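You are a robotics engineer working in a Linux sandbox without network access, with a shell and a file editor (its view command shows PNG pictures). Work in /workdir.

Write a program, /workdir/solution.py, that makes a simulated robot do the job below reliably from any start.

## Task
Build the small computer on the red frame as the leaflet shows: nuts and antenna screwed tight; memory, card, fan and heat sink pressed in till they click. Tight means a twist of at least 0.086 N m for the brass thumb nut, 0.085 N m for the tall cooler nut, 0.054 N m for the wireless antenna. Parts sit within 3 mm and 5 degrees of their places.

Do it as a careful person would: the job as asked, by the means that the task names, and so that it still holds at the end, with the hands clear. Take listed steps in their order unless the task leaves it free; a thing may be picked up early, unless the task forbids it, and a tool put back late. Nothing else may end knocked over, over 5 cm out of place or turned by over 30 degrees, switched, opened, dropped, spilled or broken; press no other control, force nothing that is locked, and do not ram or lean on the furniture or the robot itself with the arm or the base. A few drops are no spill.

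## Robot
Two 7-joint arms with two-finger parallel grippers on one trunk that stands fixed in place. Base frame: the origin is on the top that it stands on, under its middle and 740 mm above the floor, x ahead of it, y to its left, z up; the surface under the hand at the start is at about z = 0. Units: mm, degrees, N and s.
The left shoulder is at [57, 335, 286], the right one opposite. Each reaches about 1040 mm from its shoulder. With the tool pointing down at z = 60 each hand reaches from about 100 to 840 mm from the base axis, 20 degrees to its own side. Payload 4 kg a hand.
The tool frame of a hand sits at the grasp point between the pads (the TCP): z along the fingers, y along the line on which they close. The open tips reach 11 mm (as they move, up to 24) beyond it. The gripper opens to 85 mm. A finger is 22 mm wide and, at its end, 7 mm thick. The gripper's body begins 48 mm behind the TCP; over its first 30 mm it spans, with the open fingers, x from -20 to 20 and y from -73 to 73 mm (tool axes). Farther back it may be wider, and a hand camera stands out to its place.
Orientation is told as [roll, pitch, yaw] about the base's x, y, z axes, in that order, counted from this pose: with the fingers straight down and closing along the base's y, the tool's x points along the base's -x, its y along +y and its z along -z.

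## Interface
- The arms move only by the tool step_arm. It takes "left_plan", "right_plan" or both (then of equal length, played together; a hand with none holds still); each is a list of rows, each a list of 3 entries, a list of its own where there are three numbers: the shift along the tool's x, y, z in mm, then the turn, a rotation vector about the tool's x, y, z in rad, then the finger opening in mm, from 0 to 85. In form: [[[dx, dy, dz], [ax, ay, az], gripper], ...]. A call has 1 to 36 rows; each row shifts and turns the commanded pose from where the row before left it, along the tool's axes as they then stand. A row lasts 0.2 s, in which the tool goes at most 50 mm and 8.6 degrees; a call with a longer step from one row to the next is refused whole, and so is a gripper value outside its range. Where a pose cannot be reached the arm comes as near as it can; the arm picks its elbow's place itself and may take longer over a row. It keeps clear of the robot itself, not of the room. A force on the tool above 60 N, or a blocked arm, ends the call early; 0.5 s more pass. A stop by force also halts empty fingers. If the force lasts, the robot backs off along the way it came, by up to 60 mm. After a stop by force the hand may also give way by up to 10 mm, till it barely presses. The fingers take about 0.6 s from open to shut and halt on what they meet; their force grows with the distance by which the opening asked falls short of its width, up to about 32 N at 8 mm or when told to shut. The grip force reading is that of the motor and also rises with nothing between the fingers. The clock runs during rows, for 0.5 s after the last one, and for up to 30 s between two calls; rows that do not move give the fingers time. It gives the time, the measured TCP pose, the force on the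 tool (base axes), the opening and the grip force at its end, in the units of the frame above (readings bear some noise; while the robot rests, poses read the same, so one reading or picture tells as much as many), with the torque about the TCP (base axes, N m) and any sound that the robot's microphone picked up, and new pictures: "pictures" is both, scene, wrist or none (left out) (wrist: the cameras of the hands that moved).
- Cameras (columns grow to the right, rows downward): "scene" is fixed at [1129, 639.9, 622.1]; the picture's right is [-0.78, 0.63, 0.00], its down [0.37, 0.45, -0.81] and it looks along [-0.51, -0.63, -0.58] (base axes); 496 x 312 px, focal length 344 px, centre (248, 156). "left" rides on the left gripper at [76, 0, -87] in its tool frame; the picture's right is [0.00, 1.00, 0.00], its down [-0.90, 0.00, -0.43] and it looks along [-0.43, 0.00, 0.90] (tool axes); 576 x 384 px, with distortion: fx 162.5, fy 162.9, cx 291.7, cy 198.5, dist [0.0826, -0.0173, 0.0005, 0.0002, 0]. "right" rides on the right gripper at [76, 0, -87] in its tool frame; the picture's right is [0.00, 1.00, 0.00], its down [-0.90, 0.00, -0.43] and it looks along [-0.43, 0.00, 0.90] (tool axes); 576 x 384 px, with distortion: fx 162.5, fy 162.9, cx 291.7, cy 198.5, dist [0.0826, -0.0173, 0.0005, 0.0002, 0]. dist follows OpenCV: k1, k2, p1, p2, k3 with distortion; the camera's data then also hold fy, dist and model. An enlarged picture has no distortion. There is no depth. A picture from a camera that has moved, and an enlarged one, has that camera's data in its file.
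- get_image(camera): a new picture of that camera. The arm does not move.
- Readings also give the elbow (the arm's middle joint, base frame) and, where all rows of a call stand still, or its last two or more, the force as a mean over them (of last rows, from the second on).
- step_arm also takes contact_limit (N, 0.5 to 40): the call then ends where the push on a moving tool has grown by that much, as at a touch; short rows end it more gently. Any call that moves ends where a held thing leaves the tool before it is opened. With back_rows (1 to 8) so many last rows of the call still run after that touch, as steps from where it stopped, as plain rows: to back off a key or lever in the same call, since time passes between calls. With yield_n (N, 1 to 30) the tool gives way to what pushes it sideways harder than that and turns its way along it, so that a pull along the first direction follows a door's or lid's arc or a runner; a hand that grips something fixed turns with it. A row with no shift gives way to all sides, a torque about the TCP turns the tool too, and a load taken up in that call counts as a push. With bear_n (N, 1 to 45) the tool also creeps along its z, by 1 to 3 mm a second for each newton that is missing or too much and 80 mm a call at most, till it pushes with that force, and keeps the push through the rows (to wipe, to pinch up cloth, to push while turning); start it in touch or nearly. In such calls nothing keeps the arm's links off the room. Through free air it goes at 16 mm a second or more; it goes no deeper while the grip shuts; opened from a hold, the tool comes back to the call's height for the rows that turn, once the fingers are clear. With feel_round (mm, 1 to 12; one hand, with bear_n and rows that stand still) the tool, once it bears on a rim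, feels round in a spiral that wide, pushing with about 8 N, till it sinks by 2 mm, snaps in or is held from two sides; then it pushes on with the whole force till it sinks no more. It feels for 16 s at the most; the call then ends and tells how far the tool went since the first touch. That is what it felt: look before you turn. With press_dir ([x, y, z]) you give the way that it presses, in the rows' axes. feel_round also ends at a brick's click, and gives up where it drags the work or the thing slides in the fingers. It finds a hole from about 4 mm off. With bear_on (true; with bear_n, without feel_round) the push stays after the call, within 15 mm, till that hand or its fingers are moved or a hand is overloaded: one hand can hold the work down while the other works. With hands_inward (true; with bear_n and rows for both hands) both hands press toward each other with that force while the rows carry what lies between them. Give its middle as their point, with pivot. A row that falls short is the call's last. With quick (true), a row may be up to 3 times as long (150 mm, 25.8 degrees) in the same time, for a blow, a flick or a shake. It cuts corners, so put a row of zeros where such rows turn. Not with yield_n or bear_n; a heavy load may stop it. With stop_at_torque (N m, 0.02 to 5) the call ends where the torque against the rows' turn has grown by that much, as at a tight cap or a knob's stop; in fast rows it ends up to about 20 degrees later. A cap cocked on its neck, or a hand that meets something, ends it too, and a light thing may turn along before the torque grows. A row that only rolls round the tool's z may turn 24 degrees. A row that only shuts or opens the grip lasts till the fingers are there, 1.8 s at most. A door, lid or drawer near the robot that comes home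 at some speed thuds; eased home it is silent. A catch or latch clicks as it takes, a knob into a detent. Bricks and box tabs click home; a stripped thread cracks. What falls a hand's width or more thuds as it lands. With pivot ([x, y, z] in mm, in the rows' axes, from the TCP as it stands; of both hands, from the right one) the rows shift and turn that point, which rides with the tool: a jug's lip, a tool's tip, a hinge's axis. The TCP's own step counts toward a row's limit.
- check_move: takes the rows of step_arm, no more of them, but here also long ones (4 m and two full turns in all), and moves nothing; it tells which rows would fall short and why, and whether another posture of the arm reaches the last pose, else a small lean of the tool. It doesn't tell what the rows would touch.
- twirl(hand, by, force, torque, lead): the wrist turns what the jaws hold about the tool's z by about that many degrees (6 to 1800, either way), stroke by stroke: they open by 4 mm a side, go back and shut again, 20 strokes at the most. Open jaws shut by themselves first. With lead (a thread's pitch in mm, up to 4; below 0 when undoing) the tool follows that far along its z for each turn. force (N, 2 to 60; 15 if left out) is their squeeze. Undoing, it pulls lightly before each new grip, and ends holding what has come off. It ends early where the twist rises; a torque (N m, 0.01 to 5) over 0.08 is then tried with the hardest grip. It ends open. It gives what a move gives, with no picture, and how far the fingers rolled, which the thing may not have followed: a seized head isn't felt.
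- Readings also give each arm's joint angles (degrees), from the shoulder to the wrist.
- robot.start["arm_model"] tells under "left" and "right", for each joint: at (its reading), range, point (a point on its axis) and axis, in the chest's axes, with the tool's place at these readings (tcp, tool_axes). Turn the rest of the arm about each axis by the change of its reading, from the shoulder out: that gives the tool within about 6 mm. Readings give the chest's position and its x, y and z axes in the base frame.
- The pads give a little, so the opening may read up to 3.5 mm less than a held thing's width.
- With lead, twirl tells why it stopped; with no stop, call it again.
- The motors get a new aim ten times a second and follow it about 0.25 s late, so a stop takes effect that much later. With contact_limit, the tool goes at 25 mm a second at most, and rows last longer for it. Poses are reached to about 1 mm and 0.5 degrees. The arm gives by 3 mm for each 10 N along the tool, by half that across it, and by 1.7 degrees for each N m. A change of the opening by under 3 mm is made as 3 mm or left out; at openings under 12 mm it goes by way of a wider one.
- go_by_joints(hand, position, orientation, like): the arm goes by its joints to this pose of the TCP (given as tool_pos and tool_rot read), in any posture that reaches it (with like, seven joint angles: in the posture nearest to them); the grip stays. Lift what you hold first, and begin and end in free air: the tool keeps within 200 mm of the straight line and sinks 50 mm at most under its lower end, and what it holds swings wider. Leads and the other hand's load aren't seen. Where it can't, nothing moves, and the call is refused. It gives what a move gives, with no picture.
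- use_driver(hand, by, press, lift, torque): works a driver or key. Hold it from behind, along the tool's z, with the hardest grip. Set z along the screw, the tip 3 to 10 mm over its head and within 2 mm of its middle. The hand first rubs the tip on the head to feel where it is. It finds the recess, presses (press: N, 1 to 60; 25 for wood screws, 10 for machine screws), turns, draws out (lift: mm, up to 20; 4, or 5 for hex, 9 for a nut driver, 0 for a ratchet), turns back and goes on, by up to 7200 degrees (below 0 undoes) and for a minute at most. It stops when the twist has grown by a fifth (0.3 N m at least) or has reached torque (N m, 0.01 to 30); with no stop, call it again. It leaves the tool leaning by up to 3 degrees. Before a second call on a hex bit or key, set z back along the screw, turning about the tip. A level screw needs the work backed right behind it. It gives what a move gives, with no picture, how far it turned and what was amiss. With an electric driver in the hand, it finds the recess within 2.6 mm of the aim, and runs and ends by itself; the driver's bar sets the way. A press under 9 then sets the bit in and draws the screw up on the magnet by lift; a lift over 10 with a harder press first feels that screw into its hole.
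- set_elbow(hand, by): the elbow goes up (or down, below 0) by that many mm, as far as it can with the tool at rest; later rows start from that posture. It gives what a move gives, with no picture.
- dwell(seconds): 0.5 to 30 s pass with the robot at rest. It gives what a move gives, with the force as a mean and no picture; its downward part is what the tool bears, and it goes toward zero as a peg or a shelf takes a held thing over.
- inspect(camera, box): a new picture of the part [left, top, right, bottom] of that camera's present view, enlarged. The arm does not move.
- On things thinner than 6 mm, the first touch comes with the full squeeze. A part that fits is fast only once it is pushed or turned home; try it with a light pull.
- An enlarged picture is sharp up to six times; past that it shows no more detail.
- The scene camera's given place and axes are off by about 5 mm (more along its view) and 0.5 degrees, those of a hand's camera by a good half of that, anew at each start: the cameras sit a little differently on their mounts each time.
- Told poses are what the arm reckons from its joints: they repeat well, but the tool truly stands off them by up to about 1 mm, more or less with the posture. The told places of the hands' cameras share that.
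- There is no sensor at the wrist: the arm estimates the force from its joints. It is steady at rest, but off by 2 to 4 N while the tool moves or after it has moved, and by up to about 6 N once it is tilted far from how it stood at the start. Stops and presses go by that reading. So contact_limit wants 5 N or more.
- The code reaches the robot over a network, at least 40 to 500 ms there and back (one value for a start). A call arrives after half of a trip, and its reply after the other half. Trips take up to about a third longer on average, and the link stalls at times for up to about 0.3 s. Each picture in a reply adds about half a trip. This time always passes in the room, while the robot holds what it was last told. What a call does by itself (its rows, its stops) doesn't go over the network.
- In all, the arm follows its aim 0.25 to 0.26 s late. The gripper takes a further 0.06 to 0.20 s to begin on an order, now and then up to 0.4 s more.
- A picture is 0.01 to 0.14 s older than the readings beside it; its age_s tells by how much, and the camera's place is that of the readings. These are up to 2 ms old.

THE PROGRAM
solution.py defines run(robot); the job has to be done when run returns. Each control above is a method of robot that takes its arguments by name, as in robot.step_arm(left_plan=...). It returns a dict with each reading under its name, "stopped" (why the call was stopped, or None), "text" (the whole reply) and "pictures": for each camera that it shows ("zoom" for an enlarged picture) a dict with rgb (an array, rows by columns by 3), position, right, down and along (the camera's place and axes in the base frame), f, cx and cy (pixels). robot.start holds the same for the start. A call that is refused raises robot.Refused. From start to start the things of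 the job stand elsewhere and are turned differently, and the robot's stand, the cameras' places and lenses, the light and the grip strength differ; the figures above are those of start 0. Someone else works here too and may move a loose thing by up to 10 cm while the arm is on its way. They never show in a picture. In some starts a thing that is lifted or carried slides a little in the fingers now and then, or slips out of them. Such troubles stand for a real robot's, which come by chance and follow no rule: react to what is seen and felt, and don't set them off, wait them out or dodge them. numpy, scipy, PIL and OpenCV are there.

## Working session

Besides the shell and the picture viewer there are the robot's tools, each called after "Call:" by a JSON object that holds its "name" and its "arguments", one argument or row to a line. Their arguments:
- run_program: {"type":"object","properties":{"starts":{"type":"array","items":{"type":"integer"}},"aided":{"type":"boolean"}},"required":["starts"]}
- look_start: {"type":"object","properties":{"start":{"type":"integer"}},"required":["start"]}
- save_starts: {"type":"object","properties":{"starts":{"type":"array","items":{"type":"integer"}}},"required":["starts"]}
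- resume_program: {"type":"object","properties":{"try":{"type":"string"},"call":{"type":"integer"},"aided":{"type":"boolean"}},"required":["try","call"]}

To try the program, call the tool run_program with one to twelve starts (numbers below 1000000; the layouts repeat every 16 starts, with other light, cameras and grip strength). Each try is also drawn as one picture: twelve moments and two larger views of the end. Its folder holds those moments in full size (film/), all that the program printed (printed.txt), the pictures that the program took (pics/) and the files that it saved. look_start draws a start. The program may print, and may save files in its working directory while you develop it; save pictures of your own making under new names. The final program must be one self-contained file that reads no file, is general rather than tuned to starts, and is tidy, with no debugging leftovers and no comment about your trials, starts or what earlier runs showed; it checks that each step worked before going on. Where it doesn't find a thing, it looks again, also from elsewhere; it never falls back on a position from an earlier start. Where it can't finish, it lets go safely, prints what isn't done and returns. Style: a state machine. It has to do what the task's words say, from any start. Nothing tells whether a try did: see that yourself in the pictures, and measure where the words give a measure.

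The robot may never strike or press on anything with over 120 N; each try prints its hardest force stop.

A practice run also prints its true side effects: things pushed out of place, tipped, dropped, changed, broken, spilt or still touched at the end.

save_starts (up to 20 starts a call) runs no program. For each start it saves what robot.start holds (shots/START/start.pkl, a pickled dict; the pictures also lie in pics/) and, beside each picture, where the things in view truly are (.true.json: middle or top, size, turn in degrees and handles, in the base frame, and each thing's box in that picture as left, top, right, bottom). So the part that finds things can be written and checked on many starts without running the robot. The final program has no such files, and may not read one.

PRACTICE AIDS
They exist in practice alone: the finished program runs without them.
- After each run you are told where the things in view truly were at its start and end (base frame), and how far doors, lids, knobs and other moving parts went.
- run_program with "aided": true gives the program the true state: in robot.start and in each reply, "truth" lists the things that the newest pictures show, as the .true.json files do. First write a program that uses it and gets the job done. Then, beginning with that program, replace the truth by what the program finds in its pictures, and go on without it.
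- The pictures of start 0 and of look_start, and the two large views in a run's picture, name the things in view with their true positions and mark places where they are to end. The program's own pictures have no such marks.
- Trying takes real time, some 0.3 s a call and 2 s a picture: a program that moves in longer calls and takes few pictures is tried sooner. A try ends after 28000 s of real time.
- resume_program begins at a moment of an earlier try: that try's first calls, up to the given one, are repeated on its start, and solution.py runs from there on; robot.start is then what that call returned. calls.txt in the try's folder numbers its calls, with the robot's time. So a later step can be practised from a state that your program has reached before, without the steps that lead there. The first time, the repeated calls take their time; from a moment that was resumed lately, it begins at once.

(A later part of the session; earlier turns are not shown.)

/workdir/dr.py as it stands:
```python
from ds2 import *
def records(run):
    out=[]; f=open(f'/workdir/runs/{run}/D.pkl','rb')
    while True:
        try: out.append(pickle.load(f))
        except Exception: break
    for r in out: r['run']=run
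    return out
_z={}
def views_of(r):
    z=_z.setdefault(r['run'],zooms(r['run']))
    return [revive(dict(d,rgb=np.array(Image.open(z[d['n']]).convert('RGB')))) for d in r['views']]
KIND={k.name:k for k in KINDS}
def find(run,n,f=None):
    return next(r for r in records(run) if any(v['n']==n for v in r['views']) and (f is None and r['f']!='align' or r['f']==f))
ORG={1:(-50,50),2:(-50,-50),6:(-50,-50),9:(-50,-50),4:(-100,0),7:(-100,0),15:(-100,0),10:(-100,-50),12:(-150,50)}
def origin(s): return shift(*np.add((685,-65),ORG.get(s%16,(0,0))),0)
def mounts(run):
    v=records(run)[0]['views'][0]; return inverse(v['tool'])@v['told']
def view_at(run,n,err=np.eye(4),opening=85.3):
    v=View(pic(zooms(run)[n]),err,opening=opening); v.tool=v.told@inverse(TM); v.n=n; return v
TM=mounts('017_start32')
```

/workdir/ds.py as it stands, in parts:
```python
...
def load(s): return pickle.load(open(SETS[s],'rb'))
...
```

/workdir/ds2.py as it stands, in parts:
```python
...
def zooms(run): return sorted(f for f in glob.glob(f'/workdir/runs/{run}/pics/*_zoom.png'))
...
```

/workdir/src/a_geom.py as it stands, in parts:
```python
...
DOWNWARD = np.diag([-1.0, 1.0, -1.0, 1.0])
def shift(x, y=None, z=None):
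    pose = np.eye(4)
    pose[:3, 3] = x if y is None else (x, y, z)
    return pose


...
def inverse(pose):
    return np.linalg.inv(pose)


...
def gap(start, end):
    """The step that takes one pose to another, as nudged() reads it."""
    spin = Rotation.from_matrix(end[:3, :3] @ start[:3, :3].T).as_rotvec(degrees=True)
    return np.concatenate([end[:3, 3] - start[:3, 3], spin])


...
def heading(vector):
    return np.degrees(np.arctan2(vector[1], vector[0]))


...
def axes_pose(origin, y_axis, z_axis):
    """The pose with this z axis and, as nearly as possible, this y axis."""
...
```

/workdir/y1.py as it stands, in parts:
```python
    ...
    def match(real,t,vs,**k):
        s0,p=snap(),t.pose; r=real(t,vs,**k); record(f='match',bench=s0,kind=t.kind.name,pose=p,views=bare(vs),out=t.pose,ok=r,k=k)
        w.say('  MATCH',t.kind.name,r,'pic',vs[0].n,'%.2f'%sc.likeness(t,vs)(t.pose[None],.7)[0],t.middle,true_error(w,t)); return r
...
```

```bash
cd /workdir && cat > t26.py <<'E'
from dr import *
import re
def pose_of(p,a):
    T=shift(p); T[:3,:3]=Rotation.from_euler('xyz',a,degrees=True).as_matrix()@DOWNWARD[:3,:3]; return T
run='017_start37'; last={}; n=0; z=zooms(run); prev=None
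for l in open(f'runs/{run}/log.txt'):
    m=re.match(r'#(\d+) t\d+ \S+ ([lr]) .*?\[([^\]]*)\] \[([^\]]*)\] F',l)
    if m: last[m.group(2)]=pose_of(eval(m.group(3)),eval(m.group(4))); prev=m.group(1)
    m=re.match(r'#(\d+) t\d+ inspect (l|r)',l)
    if m and n<len(z):
        d=json.load(open(z[n][:-4]+'.json')); n+=1; T=last[m.group(2)]; C=axes_pose(d['position'],d['down'],d['along'])
        if 20<n<62 and m.group(2)=='r' and prev:
            tool=C@inverse(shift(76.3,0,-87)@np.r_[np.c_[TM[:3,:3],[0,0,0]],[[0,0,0,1]]]); print(n,T[:3,3],'yaw %.0f'%heading(T[:3,0]),'world diff',gap(T,tool),'tool diff',G(inverse(T)@tool)[:3])
        prev=None
E
OMP_NUM_THREADS=1 python3 t26.py
```

```text
21 [642.4 -70.5 209.7] yaw 115 world diff [-0.6   0.1  -0.71  0.12 -0.07 -0.11] tool diff [ 0.34 -0.5   0.71]
22 [594.4 -61.2 170.1] yaw 27 world diff [-0.67  0.25 -0.93  0.08 -0.06 -0.07] tool diff [-0.48 -0.53  0.93]
23 [616.3 -39.1 140.2] yaw -52 world diff [-0.35  0.01 -0.68  0.06 -0.1  -0.07] tool diff [-0.23  0.27  0.68]
24 [562.5 -21.1 151.4] yaw 172 world diff [-0.59 -0.22 -0.9   0.08  0.02 -0.09] tool diff [ 0.55 -0.31  0.9 ]
26 [679.4 -99.9 222. ] yaw 90 world diff [-0.69  0.29 -1.27  0.16 -0.05 -0.01] tool diff [ 0.29 -0.69  1.27]
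29 [ 590.3 -199.5  220.9] yaw 90 world diff [-0.58  0.   -1.1   0.1  -0.05 -0.03] tool diff [ 0.   -0.58  1.1 ]
32 [ 679.3 -300.   220.9] yaw 90 world diff [-0.94 -0.08 -1.19  0.05 -0.02 -0.05] tool diff [-0.08 -0.95  1.19]
35 [ 589.2 -399.3  221. ] yaw 90 world diff [-0.78 -0.02 -0.94  0.08  0.01 -0.05] tool diff [-0.02 -0.78  0.94]
38 [ 679.1 -500.6  219.7] yaw 90 world diff [-0.64  0.27 -0.54  0.08 -0.03 -0.06] tool diff [ 0.27 -0.64  0.54]
41 [ 723.3 -304.8  186. ] yaw 84 world diff [-0.43  0.21 -0.98  0.1  -0.08 -0.09] tool diff [ 0.16 -0.45  0.98]
42 [ 714.2 -295.9  186.4] yaw 3 world diff [-1.51 -0.04 -1.31  0.   -0.06 -0.01] tool diff [-1.52 -0.05  1.31]
43 [ 723.9 -369.8   96.4] yaw 0 world diff [-0.59  0.25 -1.4   0.09 -0.07 -0.04] tool diff [-0.59 -0.25  1.4 ]
44 [ 723.7 -369.    62.7] yaw 0 world diff [-0.76  0.15 -1.23  0.06 -0.09 -0.11] tool diff [-0.76 -0.16  1.23]
45 [ 683.1 -138.1  102.2] yaw 0 world diff [-0.29 -0.19 -0.99  0.02 -0.14 -0.09] tool diff [-0.29  0.19  0.99]
46 [ 684.5 -140.3   77.3] yaw 0 world diff [-0.51  0.22 -1.27  0.1  -0.13 -0.12] tool diff [-0.51 -0.22  1.27]
47 [675.2 -62.  183.8] yaw -17 world diff [-0.61 -0.12 -0.7   0.03 -0.09 -0.11] tool diff [-0.55  0.29  0.7 ]
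48 [686.5 -55.4 184. ] yaw -97 world diff [-0.54 -0.36 -0.84 -0.07 -0.1  -0.02] tool diff [0.42 0.5  0.84]
49 [ 497.2 -107.1  161.2] yaw -94 world diff [-0.39 -0.19 -1.2  -0.03 -0.05 -0.12] tool diff [0.22 0.38 1.2 ]
50 [ 492.9 -126.7  161.1] yaw 67 world diff [-0.66 -0.11 -0.92  0.08 -0.1  -0.06] tool diff [-0.37 -0.57  0.92]
51 [ 493.5 -124.   101.1] yaw 63 world diff [-0.76  0.21 -1.07  0.09 -0.04 -0.09] tool diff [-0.43 -0.77  1.  ]
52 [ 493.5 -124.5   64.2] yaw 63 world diff [-0.73  0.39 -0.93  0.13 -0.08 -0.04] tool diff [-0.22 -0.83  0.9 ]
53 [752.1 -83.4 125.5] yaw 90 world diff [-0.65  0.17 -0.86  0.15 -0.04 -0.09] tool diff [-0.05 -0.65  0.88]
54 [752.7 -87.7 122.7] yaw 90 world diff [-0.63  0.25 -1.05  0.06 -0.04 -0.  ] tool diff [-0.11 -0.64  1.07]
55 [752.5 -88.4  97.7] yaw 90 world diff [-0.77  0.27 -1.08  0.07 -0.02 -0.1 ] tool diff [-0.1  -0.77  1.11]
56 [752.6 -83.1 189.4] yaw 101 world diff [-0.73 -0.08 -0.88  0.11 -0.01 -0.08] tool diff [ 0.04 -0.85  0.77]
57 [741.3 -77.7 189.3] yaw 21 world diff [-0.42 -0.02 -1.01  0.01 -0.1  -0.08] tool diff [-0.51 -0.13  0.96]
```

```bash
cd /workdir && ls && wc -l src/* && cat build.sh && cat src/a_geom.py
```

```text
__pycache__
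ba.py
bn.py
build.sh
cal4.pkl
calres.pkl
calres2.pkl
dev.py
dev_head.py
dr.py
ds.py
ds2.py
ed.py
h1.py
h2.py
lg.py
lib0.py
m1.pkl
m1.py
m2.pkl
m2.py
m3.pkl
m3.py
m4.py
m5.py
m6.py
m7.py
m8.py
meas.py
mock.py
mont.py
pics
runs
sets.py
shots
solution.py
src
src_old
start0
subsets.txt
t1.py
t10.py
t11.py
t12.py
t13.py
t14.py
t15.py
t16.py
t17.py
t18.py
t19.py
t2.py
t20.py
t21.py
t22.py
t23.py
t24.py
t25.py
t26.py
t3.py
t4.py
t5.py
t6.py
t7.py
t8.py
t9.py
t_close.py
t_collect.py
v
x1.py
x2.py
x3.py
x4.py
x5.py
y1.py
   280 src/a_geom.py
   285 src/b_shapes.py
   185 src/c_view.py
   259 src/d_tint.py
   259 src/e_arm.py
   173 src/f_kinds.py
   299 src/g_plan.py
    96 src/h_find.py
   295 src/i_scout.py
   311 src/j_build.py
  2442 total
#!/bin/sh
cd /workdir
if [ -n "$1" ]; then cat src/*.py dev_head.py $1 > solution.py; else cat src/*.py > solution.py; fi
python3 -m py_compile solution.py
"""Builds the small computer on the red frame, in the order of the leaflet."""
import itertools
import re
from dataclasses import dataclass, field
from functools import cached_property, lru_cache, partial

import cv2
import numpy as np
from scipy.spatial.transform import Rotation

cv2.setNumThreads(1)

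# --------------------------------------------------------------------------
# Geometry. Poses are 4 x 4 matrices; lengths are in mm, angles in degrees.
# --------------------------------------------------------------------------

X, Y, Z = np.eye(3)
DOWNWARD = np.diag([-1.0, 1.0, -1.0, 1.0])


def shift(x, y=None, z=None):
    pose = np.eye(4)
    pose[:3, 3] = x if y is None else (x, y, z)
    return pose


def turn(axis, degrees=1.0):
    pose = np.eye(4)
    pose[:3, :3] = cv2.Rodrigues(np.radians(degrees) * np.asarray(axis, float))[0]
    return pose


def inverse(pose):
    return np.linalg.inv(pose)


def carry(pose, points):
    """The points as one pose, or each of many, places them."""
    origin = pose[..., :3, 3]
    return np.asarray(points, float) @ pose[..., :3, :3].swapaxes(-1, -2) + (origin[..., None, :] if np.ndim(points) > 1 else origin)


def dot(a, b):
    return (a * b).sum(-1)


def unit(vectors):
    vectors = np.asarray(vectors, float)
    return vectors / np.maximum(np.linalg.norm(vectors, axis=-1, keepdims=True), 1e-9)


def nudged(pose, step):
    """The pose shifted by step[:3] and turned about its own origin by step[3:], in base axes."""
    out = turn(step[3:6]) @ pose
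    out[:3, 3] = pose[:3, 3] + step[:3]
    return out


def gap(start, end):
    """The step that takes one pose to another, as nudged() reads it."""
    spin = Rotation.from_matrix(end[:3, :3] @ start[:3, :3].T).as_rotvec(degrees=True)
    return np.concatenate([end[:3, 3] - start[:3, 3], spin])


def apart(a, b):
    """Distance and angle between two poses."""
    step = gap(a, b)
    return np.linalg.norm(step[:3]), np.linalg.norm(step[3:])


def angle_between(a, b):
    return np.degrees(np.arccos(np.clip(dot(unit(a), unit(b)), -1, 1)))


def angle_about(axis, a, b):
    """The turn about the axis that takes a to b, both being square to it."""
    return np.degrees(np.arctan2(dot(np.cross(a, b), axis), dot(a, b)))


def heading(vector):
    return np.degrees(np.arctan2(vector[1], vector[0]))


def wrapped(degrees):
    return (degrees + 180) % 360 - 180


def axes_pose(origin, y_axis, z_axis):
    """The pose with this z axis and, as nearly as possible, this y axis."""
    z_axis = unit(z_axis)
    x_axis = unit(np.cross(y_axis, z_axis))
    pose = shift(origin)
    pose[:3, :3] = np.column_stack([x_axis, np.cross(z_axis, x_axis), z_axis])
    return pose


def raised(pose, height):
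    return shift(0, 0, height) @ pose


def at_height(pose, z):
    return raised(pose, z - pose[2, 3])


def box_corners(box):
    return np.array(list(itertools.product(*np.transpose(box))))


def skin(boxes, pitch):
    """Points on the faces of the boxes, no farther apart than the pitch."""
    points = []
    for low, high in boxes:
        grid = np.array(list(itertools.product(*(np.linspace(a, b, 1 + int(np.ceil((b - a) / pitch))) for a, b in zip(low, high)))))
        points.append(grid[((grid == low) | (grid == high)).any(1)])
    return np.vstack(points)


def within(poses, points, boxes, margin=0.0):
    """For each pose, whether it puts one of the points into one of the boxes."""
    hit = np.zeros(len(poses), bool)
    for first in range(0, len(poses), 200):
        placed = carry(poses[first:first + 200], points)
        for low, high in boxes:
            hit[first:first + 200] |= ((placed > low - margin) & (placed < high + margin)).all(-1).any(-1)
    return hit


def piercing(pose, boxes, points, eye, margin=0.2):
    """Which lines of sight from the points to the eye pass through one of the boxes (given in pose's frame)."""
    if not len(boxes):
        return np.zeros(len(points), bool)
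    back, hit = inverse(pose), np.ones(len(points), bool)
    points, eye = carry(back, points), carry(back, eye)
    for group in (np.array([[boxes[:, 0].min(0), boxes[:, 1].max(0)]]), boxes):
        start = points[hit, None]
        way = np.where(np.abs(eye - start) < 1e-9, 1e-9, eye - start)
        a, b = (group[:, 0] + margin - start) / way, (group[:, 1] - margin - start) / way
        enter, leave = np.minimum(a, b).max(2), np.maximum(a, b).min(2)
        hit[hit] = ((enter < leave) & (leave > 0) & (enter < 1)).any(1)
    return hit


class Shape:
    """A rigid thing as the cameras see it: edges to fit, solids that hide, and coloured surface spots."""

    def __init__(self, spacing=2.0):
        self.spacing = spacing
        self.points, self.tangents = np.zeros((0, 3)), np.zeros((0, 3))
        self.solids = np.zeros((0, 2, 3))
        self.rods = []
        self.spots, self.tints = np.zeros((0, 3)), []

    def _edge(self, points, tangents):
        self.points = np.vstack([self.points, points])
        self.tangents = np.vstack([self.tangents, np.broadcast_to(tangents, points.shape)])

    def line(self, a, b):
        a, b = np.array(a, float), np.array(b, float)
        count = max(2, round(np.linalg.norm(b - a) / self.spacing))
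        share = np.linspace(0, 1, count + 2)[1:-1, None]
        self._edge(a + share * (b - a), unit(b - a))

    def outline(self, corners):
        for a, b in zip(corners, corners[1:] + corners[:1]):
            self.line(a, b)

    def square(self, xs, ys, z):
        self.outline([(xs[0], ys[0], z), (xs[1], ys[0], z), (xs[1], ys[1], z), (xs[0], ys[1], z)])

    def ring(self, centre, radius, across=(X, Y)):
        count = max(14, round(2 * np.pi * radius / self.spacing))
        angles = np.linspace(0, 2 * np.pi, count, endpoint=False)[:, None]
        cos, sin = np.cos(angles), np.sin(angles)
        self._edge(centre + radius * (cos * across[0] + sin * across[1]), cos * across[1] - sin * across[0])

    def paint(self, tint, xs, ys, zs, pitch=None):
        """Spots of one colour on a grid over a flat patch."""
        pitch = pitch or 2.5 * self.spacing
        grid = [np.linspace(lo, hi, 2 * max(1, round((hi - lo) / pitch)) + 1)[1::2] for lo, hi in (xs, ys, zs)]
        self.dab(tint, list(itertools.product(*grid)))

    def dab(self, tint, spots):
        self.spots = np.vstack([self.spots, spots])
        self.tints += [tint] * len(spots)

    def solid(self, xs, ys, zs):
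        self.solids = np.vstack([self.solids, np.transpose([xs, ys, zs])[None]])

    def box(self, xs, ys, zs, tint=None, foot=True):
        self.solid(xs, ys, zs)
        self.square(xs, ys, zs[1])
        if foot:
            self.square(xs, ys, zs[0])
        if zs[1] - zs[0] > 5:
            for x, y in itertools.product(xs, ys):
                self.line((x, y, zs[0]), (x, y, zs[1]))
        for axis, end in itertools.product(range(3), range(2)) if tint else ():
            spans = [xs, ys, zs]
            spans[axis] = (spans[axis][end],) * 2
            self.paint(tint, *spans)

    def well(self, xs, ys, zs, inner_xs, inner_ys, tint=None):
        """Four walls round an opening."""
        for wall in (((xs[0], inner_xs[0]), ys), ((inner_xs[1], xs[1]), ys),
                     (xs, (ys[0], inner_ys[0])), (xs, (inner_ys[1], ys[1]))):
            self.solid(*wall, zs)
            if tint:
                self.paint(tint, *wall, (zs[1], zs[1]))
        self.square(xs, ys, zs[1])
        self.square(xs, ys, zs[0])
        self.square(inner_xs, inner_ys, zs[1])

    def rod(self, x, y, zs, radius, tint=None, rims=(0, 1)):
        """A round bar along z."""
        self.rods.append((x, y, *zs, radius))
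        for angle in np.radians([15, 35, 55, 75]):
            a, b = radius * np.cos(angle), radius * np.sin(angle)
            self.solid((x - a, x + a), (y - b, y + b), zs)
        for end in rims:
            self.ring(np.array([x, y, zs[end]]), radius)
        if tint:
            heights = np.linspace(*zs, 2 * max(1, round((zs[1] - zs[0]) / 5)) + 1)[1::2]
            for z in heights:
                self.dab(tint, np.add(circle(radius, z, 9), (x, y, 0)))

    def edges(self, eye):
        """Edge points and their directions, with the outlines that the rods show to this eye."""
        points, tangents = [self.points], [self.tangents]
        for x, y, low, high, radius in self.rods:
            offset = eye[:2] - (x, y)
            distance = np.linalg.norm(offset)
            if distance > 2 * radius:
                heights = np.linspace(low, high, max(3, round((high - low) / self.spacing)) + 2)[1:-1]
                for side in (-1, 1):
                    angle = np.arctan2(offset[1], offset[0]) + side * np.arccos(radius / distance)
                    points.append([(x + radius * np.cos(angle), y + radius * np.sin(angle), z) for z in heights])
                    tangents.append(np.tile(Z, (len(heights), 1)))
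        return np.vstack(points), np.vstack(tangents)

    @cached_property
    def bounds(self):
        return np.array([self.solids[:, 0].min(0), self.solids[:, 1].max(0)])

    @cached_property
    def middle(self):
        return self.bounds.mean(0)

    @cached_property
    def palette(self):
        return tuple(sorted(set(self.tints)))

    @cached_property
    def radius(self):
        return np.linalg.norm(self.bounds[1] - self.bounds[0]) / 2

    @cached_property
    def corners(self):
        return np.vstack([box_corners(box) for box in self.solids])

    def heights(self, pose):
        """The levels of its lowest and its highest point."""
        levels = carry(pose, self.corners)[:, 2]
        return levels.min(), levels.max()

    def rested(self, pose, level):
        return raised(pose, level - self.heights(pose)[0])

    def levelled(self, pose):
        """The pose, tipped about the shape's middle by as little as makes one of its axes upright."""
        axis = pose[:3, np.abs(pose[2, :3]).argmax()]
        axis = axis * np.sign(axis[2])
        return nudged(pose @ shift(self.middle), np.r_[0, 0, 0, angle_between(axis, Z) * unit(np.cross(axis, Z))]) @ shift(-self.middle)


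def span(middle, size):
    return middle - size / 2, middle + size / 2


def circle(radius, z, count):
    return [(radius * np.cos(angle), radius * np.sin(angle), z) for angle in np.arange(count) * 2 * np.pi / count]
```

```bash
cd /workdir && cat src/b_shapes.py
```

```text
# --------------------------------------------------------------------------
# The things. Each shape has its origin at the middle of its foot, and the axes that it has in the finished computer.
# --------------------------------------------------------------------------

MAT_TOP = 6.0
PLATE_TOP = 14.0
BOARD_SEAT = 24.0
POSTS = ((-75, -75), (75, 75), (75, -75), (-77, 27))


def frame_shape():
    """The red frame; its origin is on the table, under the middle of the motherboard's place."""
    shape = Shape(3.0)
    shape.solid((-99, 99), (-94, 194), (MAT_TOP, PLATE_TOP))
    shape.square((-99.1, 99.1), (-94, 193.8), PLATE_TOP)
    shape.paint('red', (-99, 99), (-94, 194), (PLATE_TOP, PLATE_TOP), 12)
    for xs, ys in (((-108, -104), (-94, 194)), ((104, 108), (-94, 194)), ((-99, 99), (-103, -99)), ((-99, 99), (199, 203))):
        shape.paint('mat', xs, ys, (MAT_TOP, MAT_TOP), 8)
    shape.well(span(-40.1, 106.6), span(147.7, 61), (PLATE_TOP, 21.7), span(-40.1, 101), span(147.7, 55.2), 'black')
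    for x in (41.9, 81.8):
        shape.well(span(x, 13.9), span(147.6, 76.6), (PLATE_TOP, 35.5), span(x, 8.4), span(147.6, 71.4), 'black')
    shape.spacing = 1.0
    for index, (x, y) in enumerate(POSTS):
        shape.rod(x, y, (PLATE_TOP, BOARD_SEAT - 0.3), 3.25, rims=(1,))
        shape.rod(x, y, (BOARD_SEAT, 34.0 if index < 2 else 27.5), 2.0 if index < 2 else 1.8, rims=(1,))
    return shape


def board_shape():
    shape, top = Shape(2.0), 1.6
    shape.solid((-85, 85), (-85, 85), (0, top))
    shape.square((-85.1, 85.1), (-85.1, 85.1), top)
    for xs, ys in (((-84, -52), (-60, 38)), ((2, 84), (-24, 38)), ((-70, 52), (52, 64)), ((52, 84), (-68, -56))):
        shape.paint('green', xs, ys, (top, top), 8)
    for y in (45.9, 69.9):
        shape.well(span(-12.9, 139.1), span(y, 9.0), (top, 8.3), span(-12.9, 130.5), span(y, 2.2), 'pale')
    shape.well(span(62, 9), span(-10, 93), (top, 9.0), span(62, 4.2), span(-10, 87.8), 'black')
    for side in (-1, 1):
        shape.solid(span(36.2 + 13 * side, 2.6), span(-40, 28.6), (top, 5.0))
        shape.solid(span(36.2, 28.6), span(-40 + 13 * side, 2.6), (top, 5.0))
    shape.square(span(36.2, 12.3), span(-40, 12.3), 2.6)
    shape.box(span(-2.5, 74), span(-74, 21.2), (top, 31.4))
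    shape.solid(span(-25, 46.8), span(-5, 46.8), (top, 4.7))
    shape.square(span(-25, 46.8), span(-5, 46.8), top)
    shape.square(span(-25, 38.3), span(-5, 38.3), 4.8)
    for side in (-1, 1):
        shape.solid(span(-25, 46.8), span(-5 + 22 * side, 2.8), (top, 7.3))
        shape.line((-48.4, -5 + 23.4 * side, 7.3), (-1.6, -5 + 23.4 * side, 7.3))
    shape.spacing = 1.2
    for x, y in POSTS:
        shape.ring(np.array([x, y, top]), 5.2)
        shape.ring(np.array([x, y, top]), 2.5)
    for x in (-65, 15):
        shape.rod(x, -5, (top, 9.2), 3.1, rims=(1,))
        shape.rod(x, -5, (9.2, 23.4), 2.0, rims=(1,))
        shape.solid(span(x, 2), span(-5, 2), (23, 26))
    for index in range(7):
        shape.rod(-55.7 + 9.93 * index, -50, (top, 8.7), 2.45, rims=(1,))
    shape.rod(-30.3, -74.6, (31.4, 36.5), 2.95)
    return shape


def thumb_nut_shape():
    shape = Shape(1.0)
    shape.rod(0, 0, (0, 4), 4.5, rims=(0,))
    shape.rod(0, 0, (4, 16), 7.4, 'olive')
    for z, radius in ((0, 3.4), (16, 4.0), (16, 6.0)):
        shape.dab('brass', circle(radius, z, 8))
    for z in (0, 16):
        shape.ring(z * Z, 2.25)
        shape.dab('black', circle(0.7, z, 4))
    shape.dab('olive', circle(4.5, 2, 9))
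    return shape


def tall_nut_shape():
    shape = Shape(1.0)
    shape.rod(0, 0, (0, 20.3), 5.5, rims=(0,))
    shape.rod(0, 0, (20.3, 35.6), 7.0, rims=(0,))
    shape.ring(36.5 * Z, 6.5)
    shape.solid((-4.5, 4.5), (-4.5, 4.5), (30, 36.5))
    for radius in (1.5, 3.2, 4.8):
        shape.dab('steel', circle(radius, 36.5, 8))
    return shape


def antenna_shape():
    shape = Shape(1.2)
    shape.rod(0, 0, (0, 9.3), 6.05)
    shape.rod(0, 0, (9.3, 31.3), 6.05, 'black', rims=(1,))
    shape.rod(0, 0, (31.3, 54.5), 4.6, 'black', rims=(1,))
    shape.solid((-2, 2), (-2, 2), (54, 58))
    shape.dab('black', circle(1.5, 58, 6))
    return shape


def processor_shape():
    shape = Shape(1.2)
    for half, cut, low, high, edges in ((20.05, 6.3, 0, 1.4, (0.7,)), (17.6, 5.6, 1.4, 6, (6,))):
        shape.solid((-half, half), (cut - half, half), (low, high))
        shape.solid((-half, half - cut), (-half, half), (low, high))
        for z in edges:
            reach = half + 0.01
            shape.outline([(-reach, -reach, z), (reach - cut, -reach, z), (reach, cut - reach, z), (reach, reach, z), (-reach, reach, z)])
    shape.paint('steel', (-16, 16), (-4, 16), (6, 6), 7)
    shape.paint('steel', (-16, 2), (-16, -4), (6, 6), 7)
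    shape.dab('brass', [(12.3 + along + inward, -12.3 + along - inward, 6) for along in (-2, -1, 0, 1, 2) for inward in (0, -0.8)])
    for along in (-12, -6, 0, 6, 12):
        shape.dab('green', [(along, 19, 1.4), (along, -19, 1.4), (19, along, 1.4), (-19, along, 1.4)])
    return shape


def heat_sink_shape():
    shape = Shape(1.2)
    shape.solid((-11, 11), (-11, 11), (0, 17))
    shape.square((-11, 11), (-11, 11), 0)
    for y in np.linspace(-10.45, 10.45, 7):
        shape.square((-11, 11), span(y, 1.1), 17)
    for side in (-1, 1):
        for x in (-11, 11):
            shape.line((x, 11 * side, 0), (x, 11 * side, 17))
        shape.paint('blue', (-11, 11), (11 * side,) * 2, (0, 17))
        shape.paint('blue', (11 * side,) * 2, (-11, 11), (0, 17))
    for z in (0, 17):
        shape.paint('blue', (-11, 11), (-11, 11), (z, z))
    return shape


def cooler_shape():
    shape = Shape(1.5)
    shape.box((-26.9, 26.9), (-27, 27), (0, 26), foot=False)
    shape.square(span(0, 50.2), span(0, 50.2), 26)
    shape.paint('copper', (-23, 23), (-23, 23), (26, 26), 6)
    for side in (-1, 1):
        xs = sorted((26.9 * side, 46.7 * side))
        shape.box(xs, (-8.8, 8.8), (0, 3.0), foot=False)
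        shape.ring(np.array([40 * side, 0, 3.0]), 2.8)
        shape.dab('pale', [(x * side, y, 3.0) for x in (32, 38, 44) for y in (-6, 6)])
        shape.paint('black', (-25, 25), (27 * side,) * 2, (6, 24), 9)
    return shape


def fan_shape():
    shape = Shape(1.5)
    shape.box((-25, 25), (-25, 25), (0, 15))
    shape.ring(15 * Z, 23.4)
    for radius in (5, 12, 17):
        shape.dab('black', circle(radius, 15, 12))
    for x, y in itertools.product((-1, 1), repeat=2):
        shape.dab('pale', [(a * x, b * y, 15) for a, b in ((22, 22), (19, 19), (22.5, 15), (15, 22.5), (22, 19), (19, 22))])
    return shape


def memory_shape():
    shape = Shape(2.0)
    shape.box((-66.5, 66.5), (-3.1, 3.1), (13, 37.2), foot=False)
    shape.solid((-66.5, 66.5), (-3.1, 3.1), (6, 14))
    shape.solid((-64, 64), (-0.7, 0.7), (0, 6))
    shape.line((54.4, -3, 37.2), (54.4, 3, 37.2))
    shape.paint('purple', (-65, 52), (0, 0), (37.2, 37.2), 3)
    shape.paint('orange', (56, 65), (-1, 1), (37.2, 37.2), 1.2)
    for y in (-3.1, 3.1):
        shape.paint('purple', (-65, -32), (y, y), (14, 34), 9)
        shape.paint('purple', (32, 52), (y, y), (14, 34), 9)
        shape.paint('orange', (57, 64), (y, y), (33, 36), 1.5)
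    return shape


def card_shape():
    shape = Shape(2.0)
    shape.box((-8, -4), (-67.8, 67.8), (7.3, 64), 'black')
    shape.box((-4, 8), (-66.5, 66.5), (8, 60.7))
    shape.paint('pale', (0, 6), (-64, 64), (60.7, 60.7), 3)
    for y in (-33, 33):
        shape.ring(np.array([8, y, 34.5]), 21.5, (Y, Z))
        shape.paint('black', (8, 8), span(y, 26), span(34.5, 26), 7)
    for y in (-61, 0, 61):
        shape.paint('pale', (8, 8), span(y, 6), (12, 56), 5)
    shape.solid((-5.8, -4.2), (-41.5, 41.5), (0, 7.3))
    shape.outline([(-5.81, -41.5, 7), (-5.81, -41.5, 0), (-5.81, 41.5, 0), (-5.81, 41.5, 7)])
    for x in (-5.8, -4.2):
        shape.paint('brass', (x, x), (-26, 40), (1, 3), 1.5)
    return shape


def drive_shape():
    shape = Shape(2.5)
    shape.box((-3.3, 3.3), (-34.7, 34.7), (0, 99.8))
    shape.paint('teal', (-1.5, 1.5), (-33, 33), (99.8, 99.8), 2)
    for side in (-1, 1):
        shape.paint('teal', (0, 0), (34.7 * side,) * 2, (20, 98), 4)
        shape.paint('teal', (3.3 * side,) * 2, (-33, 33), (4, 26), 8)
        shape.paint('grey', (3.3 * side,) * 2, (-26, 26), (40, 56), 8)
    return shape


def supply_shape():
    shape = Shape(2.0)
    shape.box((-49.6, 49.6), (-26.6, 26.6), (0, 39.6))
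    for side in (-1, 1):
        shape.paint('pale', (-48, 48), span(23.5 * side, 2), (39.6, 39.6), 4)
        shape.paint('pale', span(46 * side, 2), (-22, 22), (39.6, 39.6), 4)
    shape.paint('grey', (-38, 38), (-17, 17), (39.6, 39.6), 8)
    return shape


def holder_shape(length, width, height, floor=0.0):
    shape = Shape(2.0)
    shape.box(span(0, length), span(0, width), (floor, floor + height), 'pale')
    return shape


def mat_shape():
    shape, xs, ys = Shape(8.0), span(0, 320), span(0, 840)
    shape.solid(xs, ys, (0, MAT_TOP))
    shape.square(xs, ys, MAT_TOP)
    return shape


def leaflet_shapes():
    """The leaflet's lower margin, by which it is found, and the whole leaning sheet."""
    margin, sheet, slope = Shape(5.0), Shape(), np.array([-0.5, 0, 0.866])
    margin.solid((-12, 0), (-210, 210), (-1, 0))
    margin.line((0, -210, 0), (0, 210, 0))
    margin.paint('pale', (-5, -5), (-208, 208), (0, 0), 8)
    for y in (-210, 210):
        for _ in range(4):
            margin.line((0, y, 0), (0, y, 0) + 40 * slope)
    for along in np.arange(9, 298, 9):
        sheet.solid((-150, (along - 9) * slope[0]), (-210, 210), ((along - 9) * slope[2], along * slope[2]))
    return margin, sheet


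def pads_shape(opening):
    """The outlines of the finger pads, in the tool's frame."""
    shape, tip = Shape(1.0), tip_reach(opening)
    for side in (-1, 1):
        inner, grey, outer = (side * (opening / 2 + depth) for depth in (0.2, 1.7, 6.8))
        shape.line((11, grey, tip - 36), (11, grey, tip - 7))
        shape.line((11, outer, tip - 36), (11, outer, tip - 7))
        shape.line((11, grey, tip - 37.5), (11, outer, tip - 37.5))
        shape.line((9.7, grey, tip - 1.65), (9.7, outer, tip - 1.65))
        shape.line((6, inner, tip), (-6, inner, tip))
        shape.line((-11, inner, tip - 7), (-11, inner, tip - 26))
    return shape


def tip_reach(opening):
    """How far the finger tips stand beyond the TCP."""
    return np.sqrt(57.15 ** 2 - (opening / 2 - 4.9) ** 2) - 31.6


def finger_solids(opening, squeezed=None):
    """Boxes round the fingers and round their links, in the tool's frame, over the way from opening to squeezed."""
    squeezed = opening if squeezed is None else squeezed
    tip, inner, half = tip_reach(squeezed), squeezed / 2, opening / 2
    fingers = (((-11, 11), (inner, half + 7), (tip - 38, tip)),
               ((-8, 8), (half + 6, half + 11), (tip - 14, tip - 5)),
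               ((-8, 8), (half + 6, half + 14), (tip - 38, tip - 14)))
    links = (((-14, 14), (half + 3, half + 24), (tip - 55, tip - 33)),
             ((-20, 20), (max(half - 20, 3), max(half + 28, 55)), (-70, tip - 48)))
    return [np.array([[(xs[0], low, zs[0]), (xs[1], high, zs[1])] for xs, ys, zs in group for low, high in (ys, (-ys[1], -ys[0]))])
            for group in (fingers, links)]


PALM = np.array([[(-21, -58, -100), (21, 58, -48)], [(-33, -26, -100), (33, 26, -62)],
                 [(-57, -16, -116), (-33, 16, -86)], [(60, -13, -120), (100, 13, -82)]], float)
CUFF = np.array([[(-43, -25, -350), (43, 25, -84)], [(-25, -43, -350), (25, 43, -84)], [(38, -47, -168), (80, 47, -118)]], float)


def hand_solids(opening):
    return np.vstack([*finger_solids(opening), PALM, CUFF])


@lru_cache(None)
def hand_skin(opening, squeezed):
    """Points on the hand, in groups, each with how far a thing between its points may be from the nearest."""
    fingers, links = finger_solids(opening, squeezed)
    return (skin(fingers, 4.5), 1.2), (skin(np.vstack([links, PALM]), 13), 6.0), (skin(CUFF, 32), 14.0)


FRAME, BOARD, MAT = frame_shape(), board_shape(), mat_shape()
LEAFLET_MARGIN, LEAFLET = leaflet_shapes()
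```

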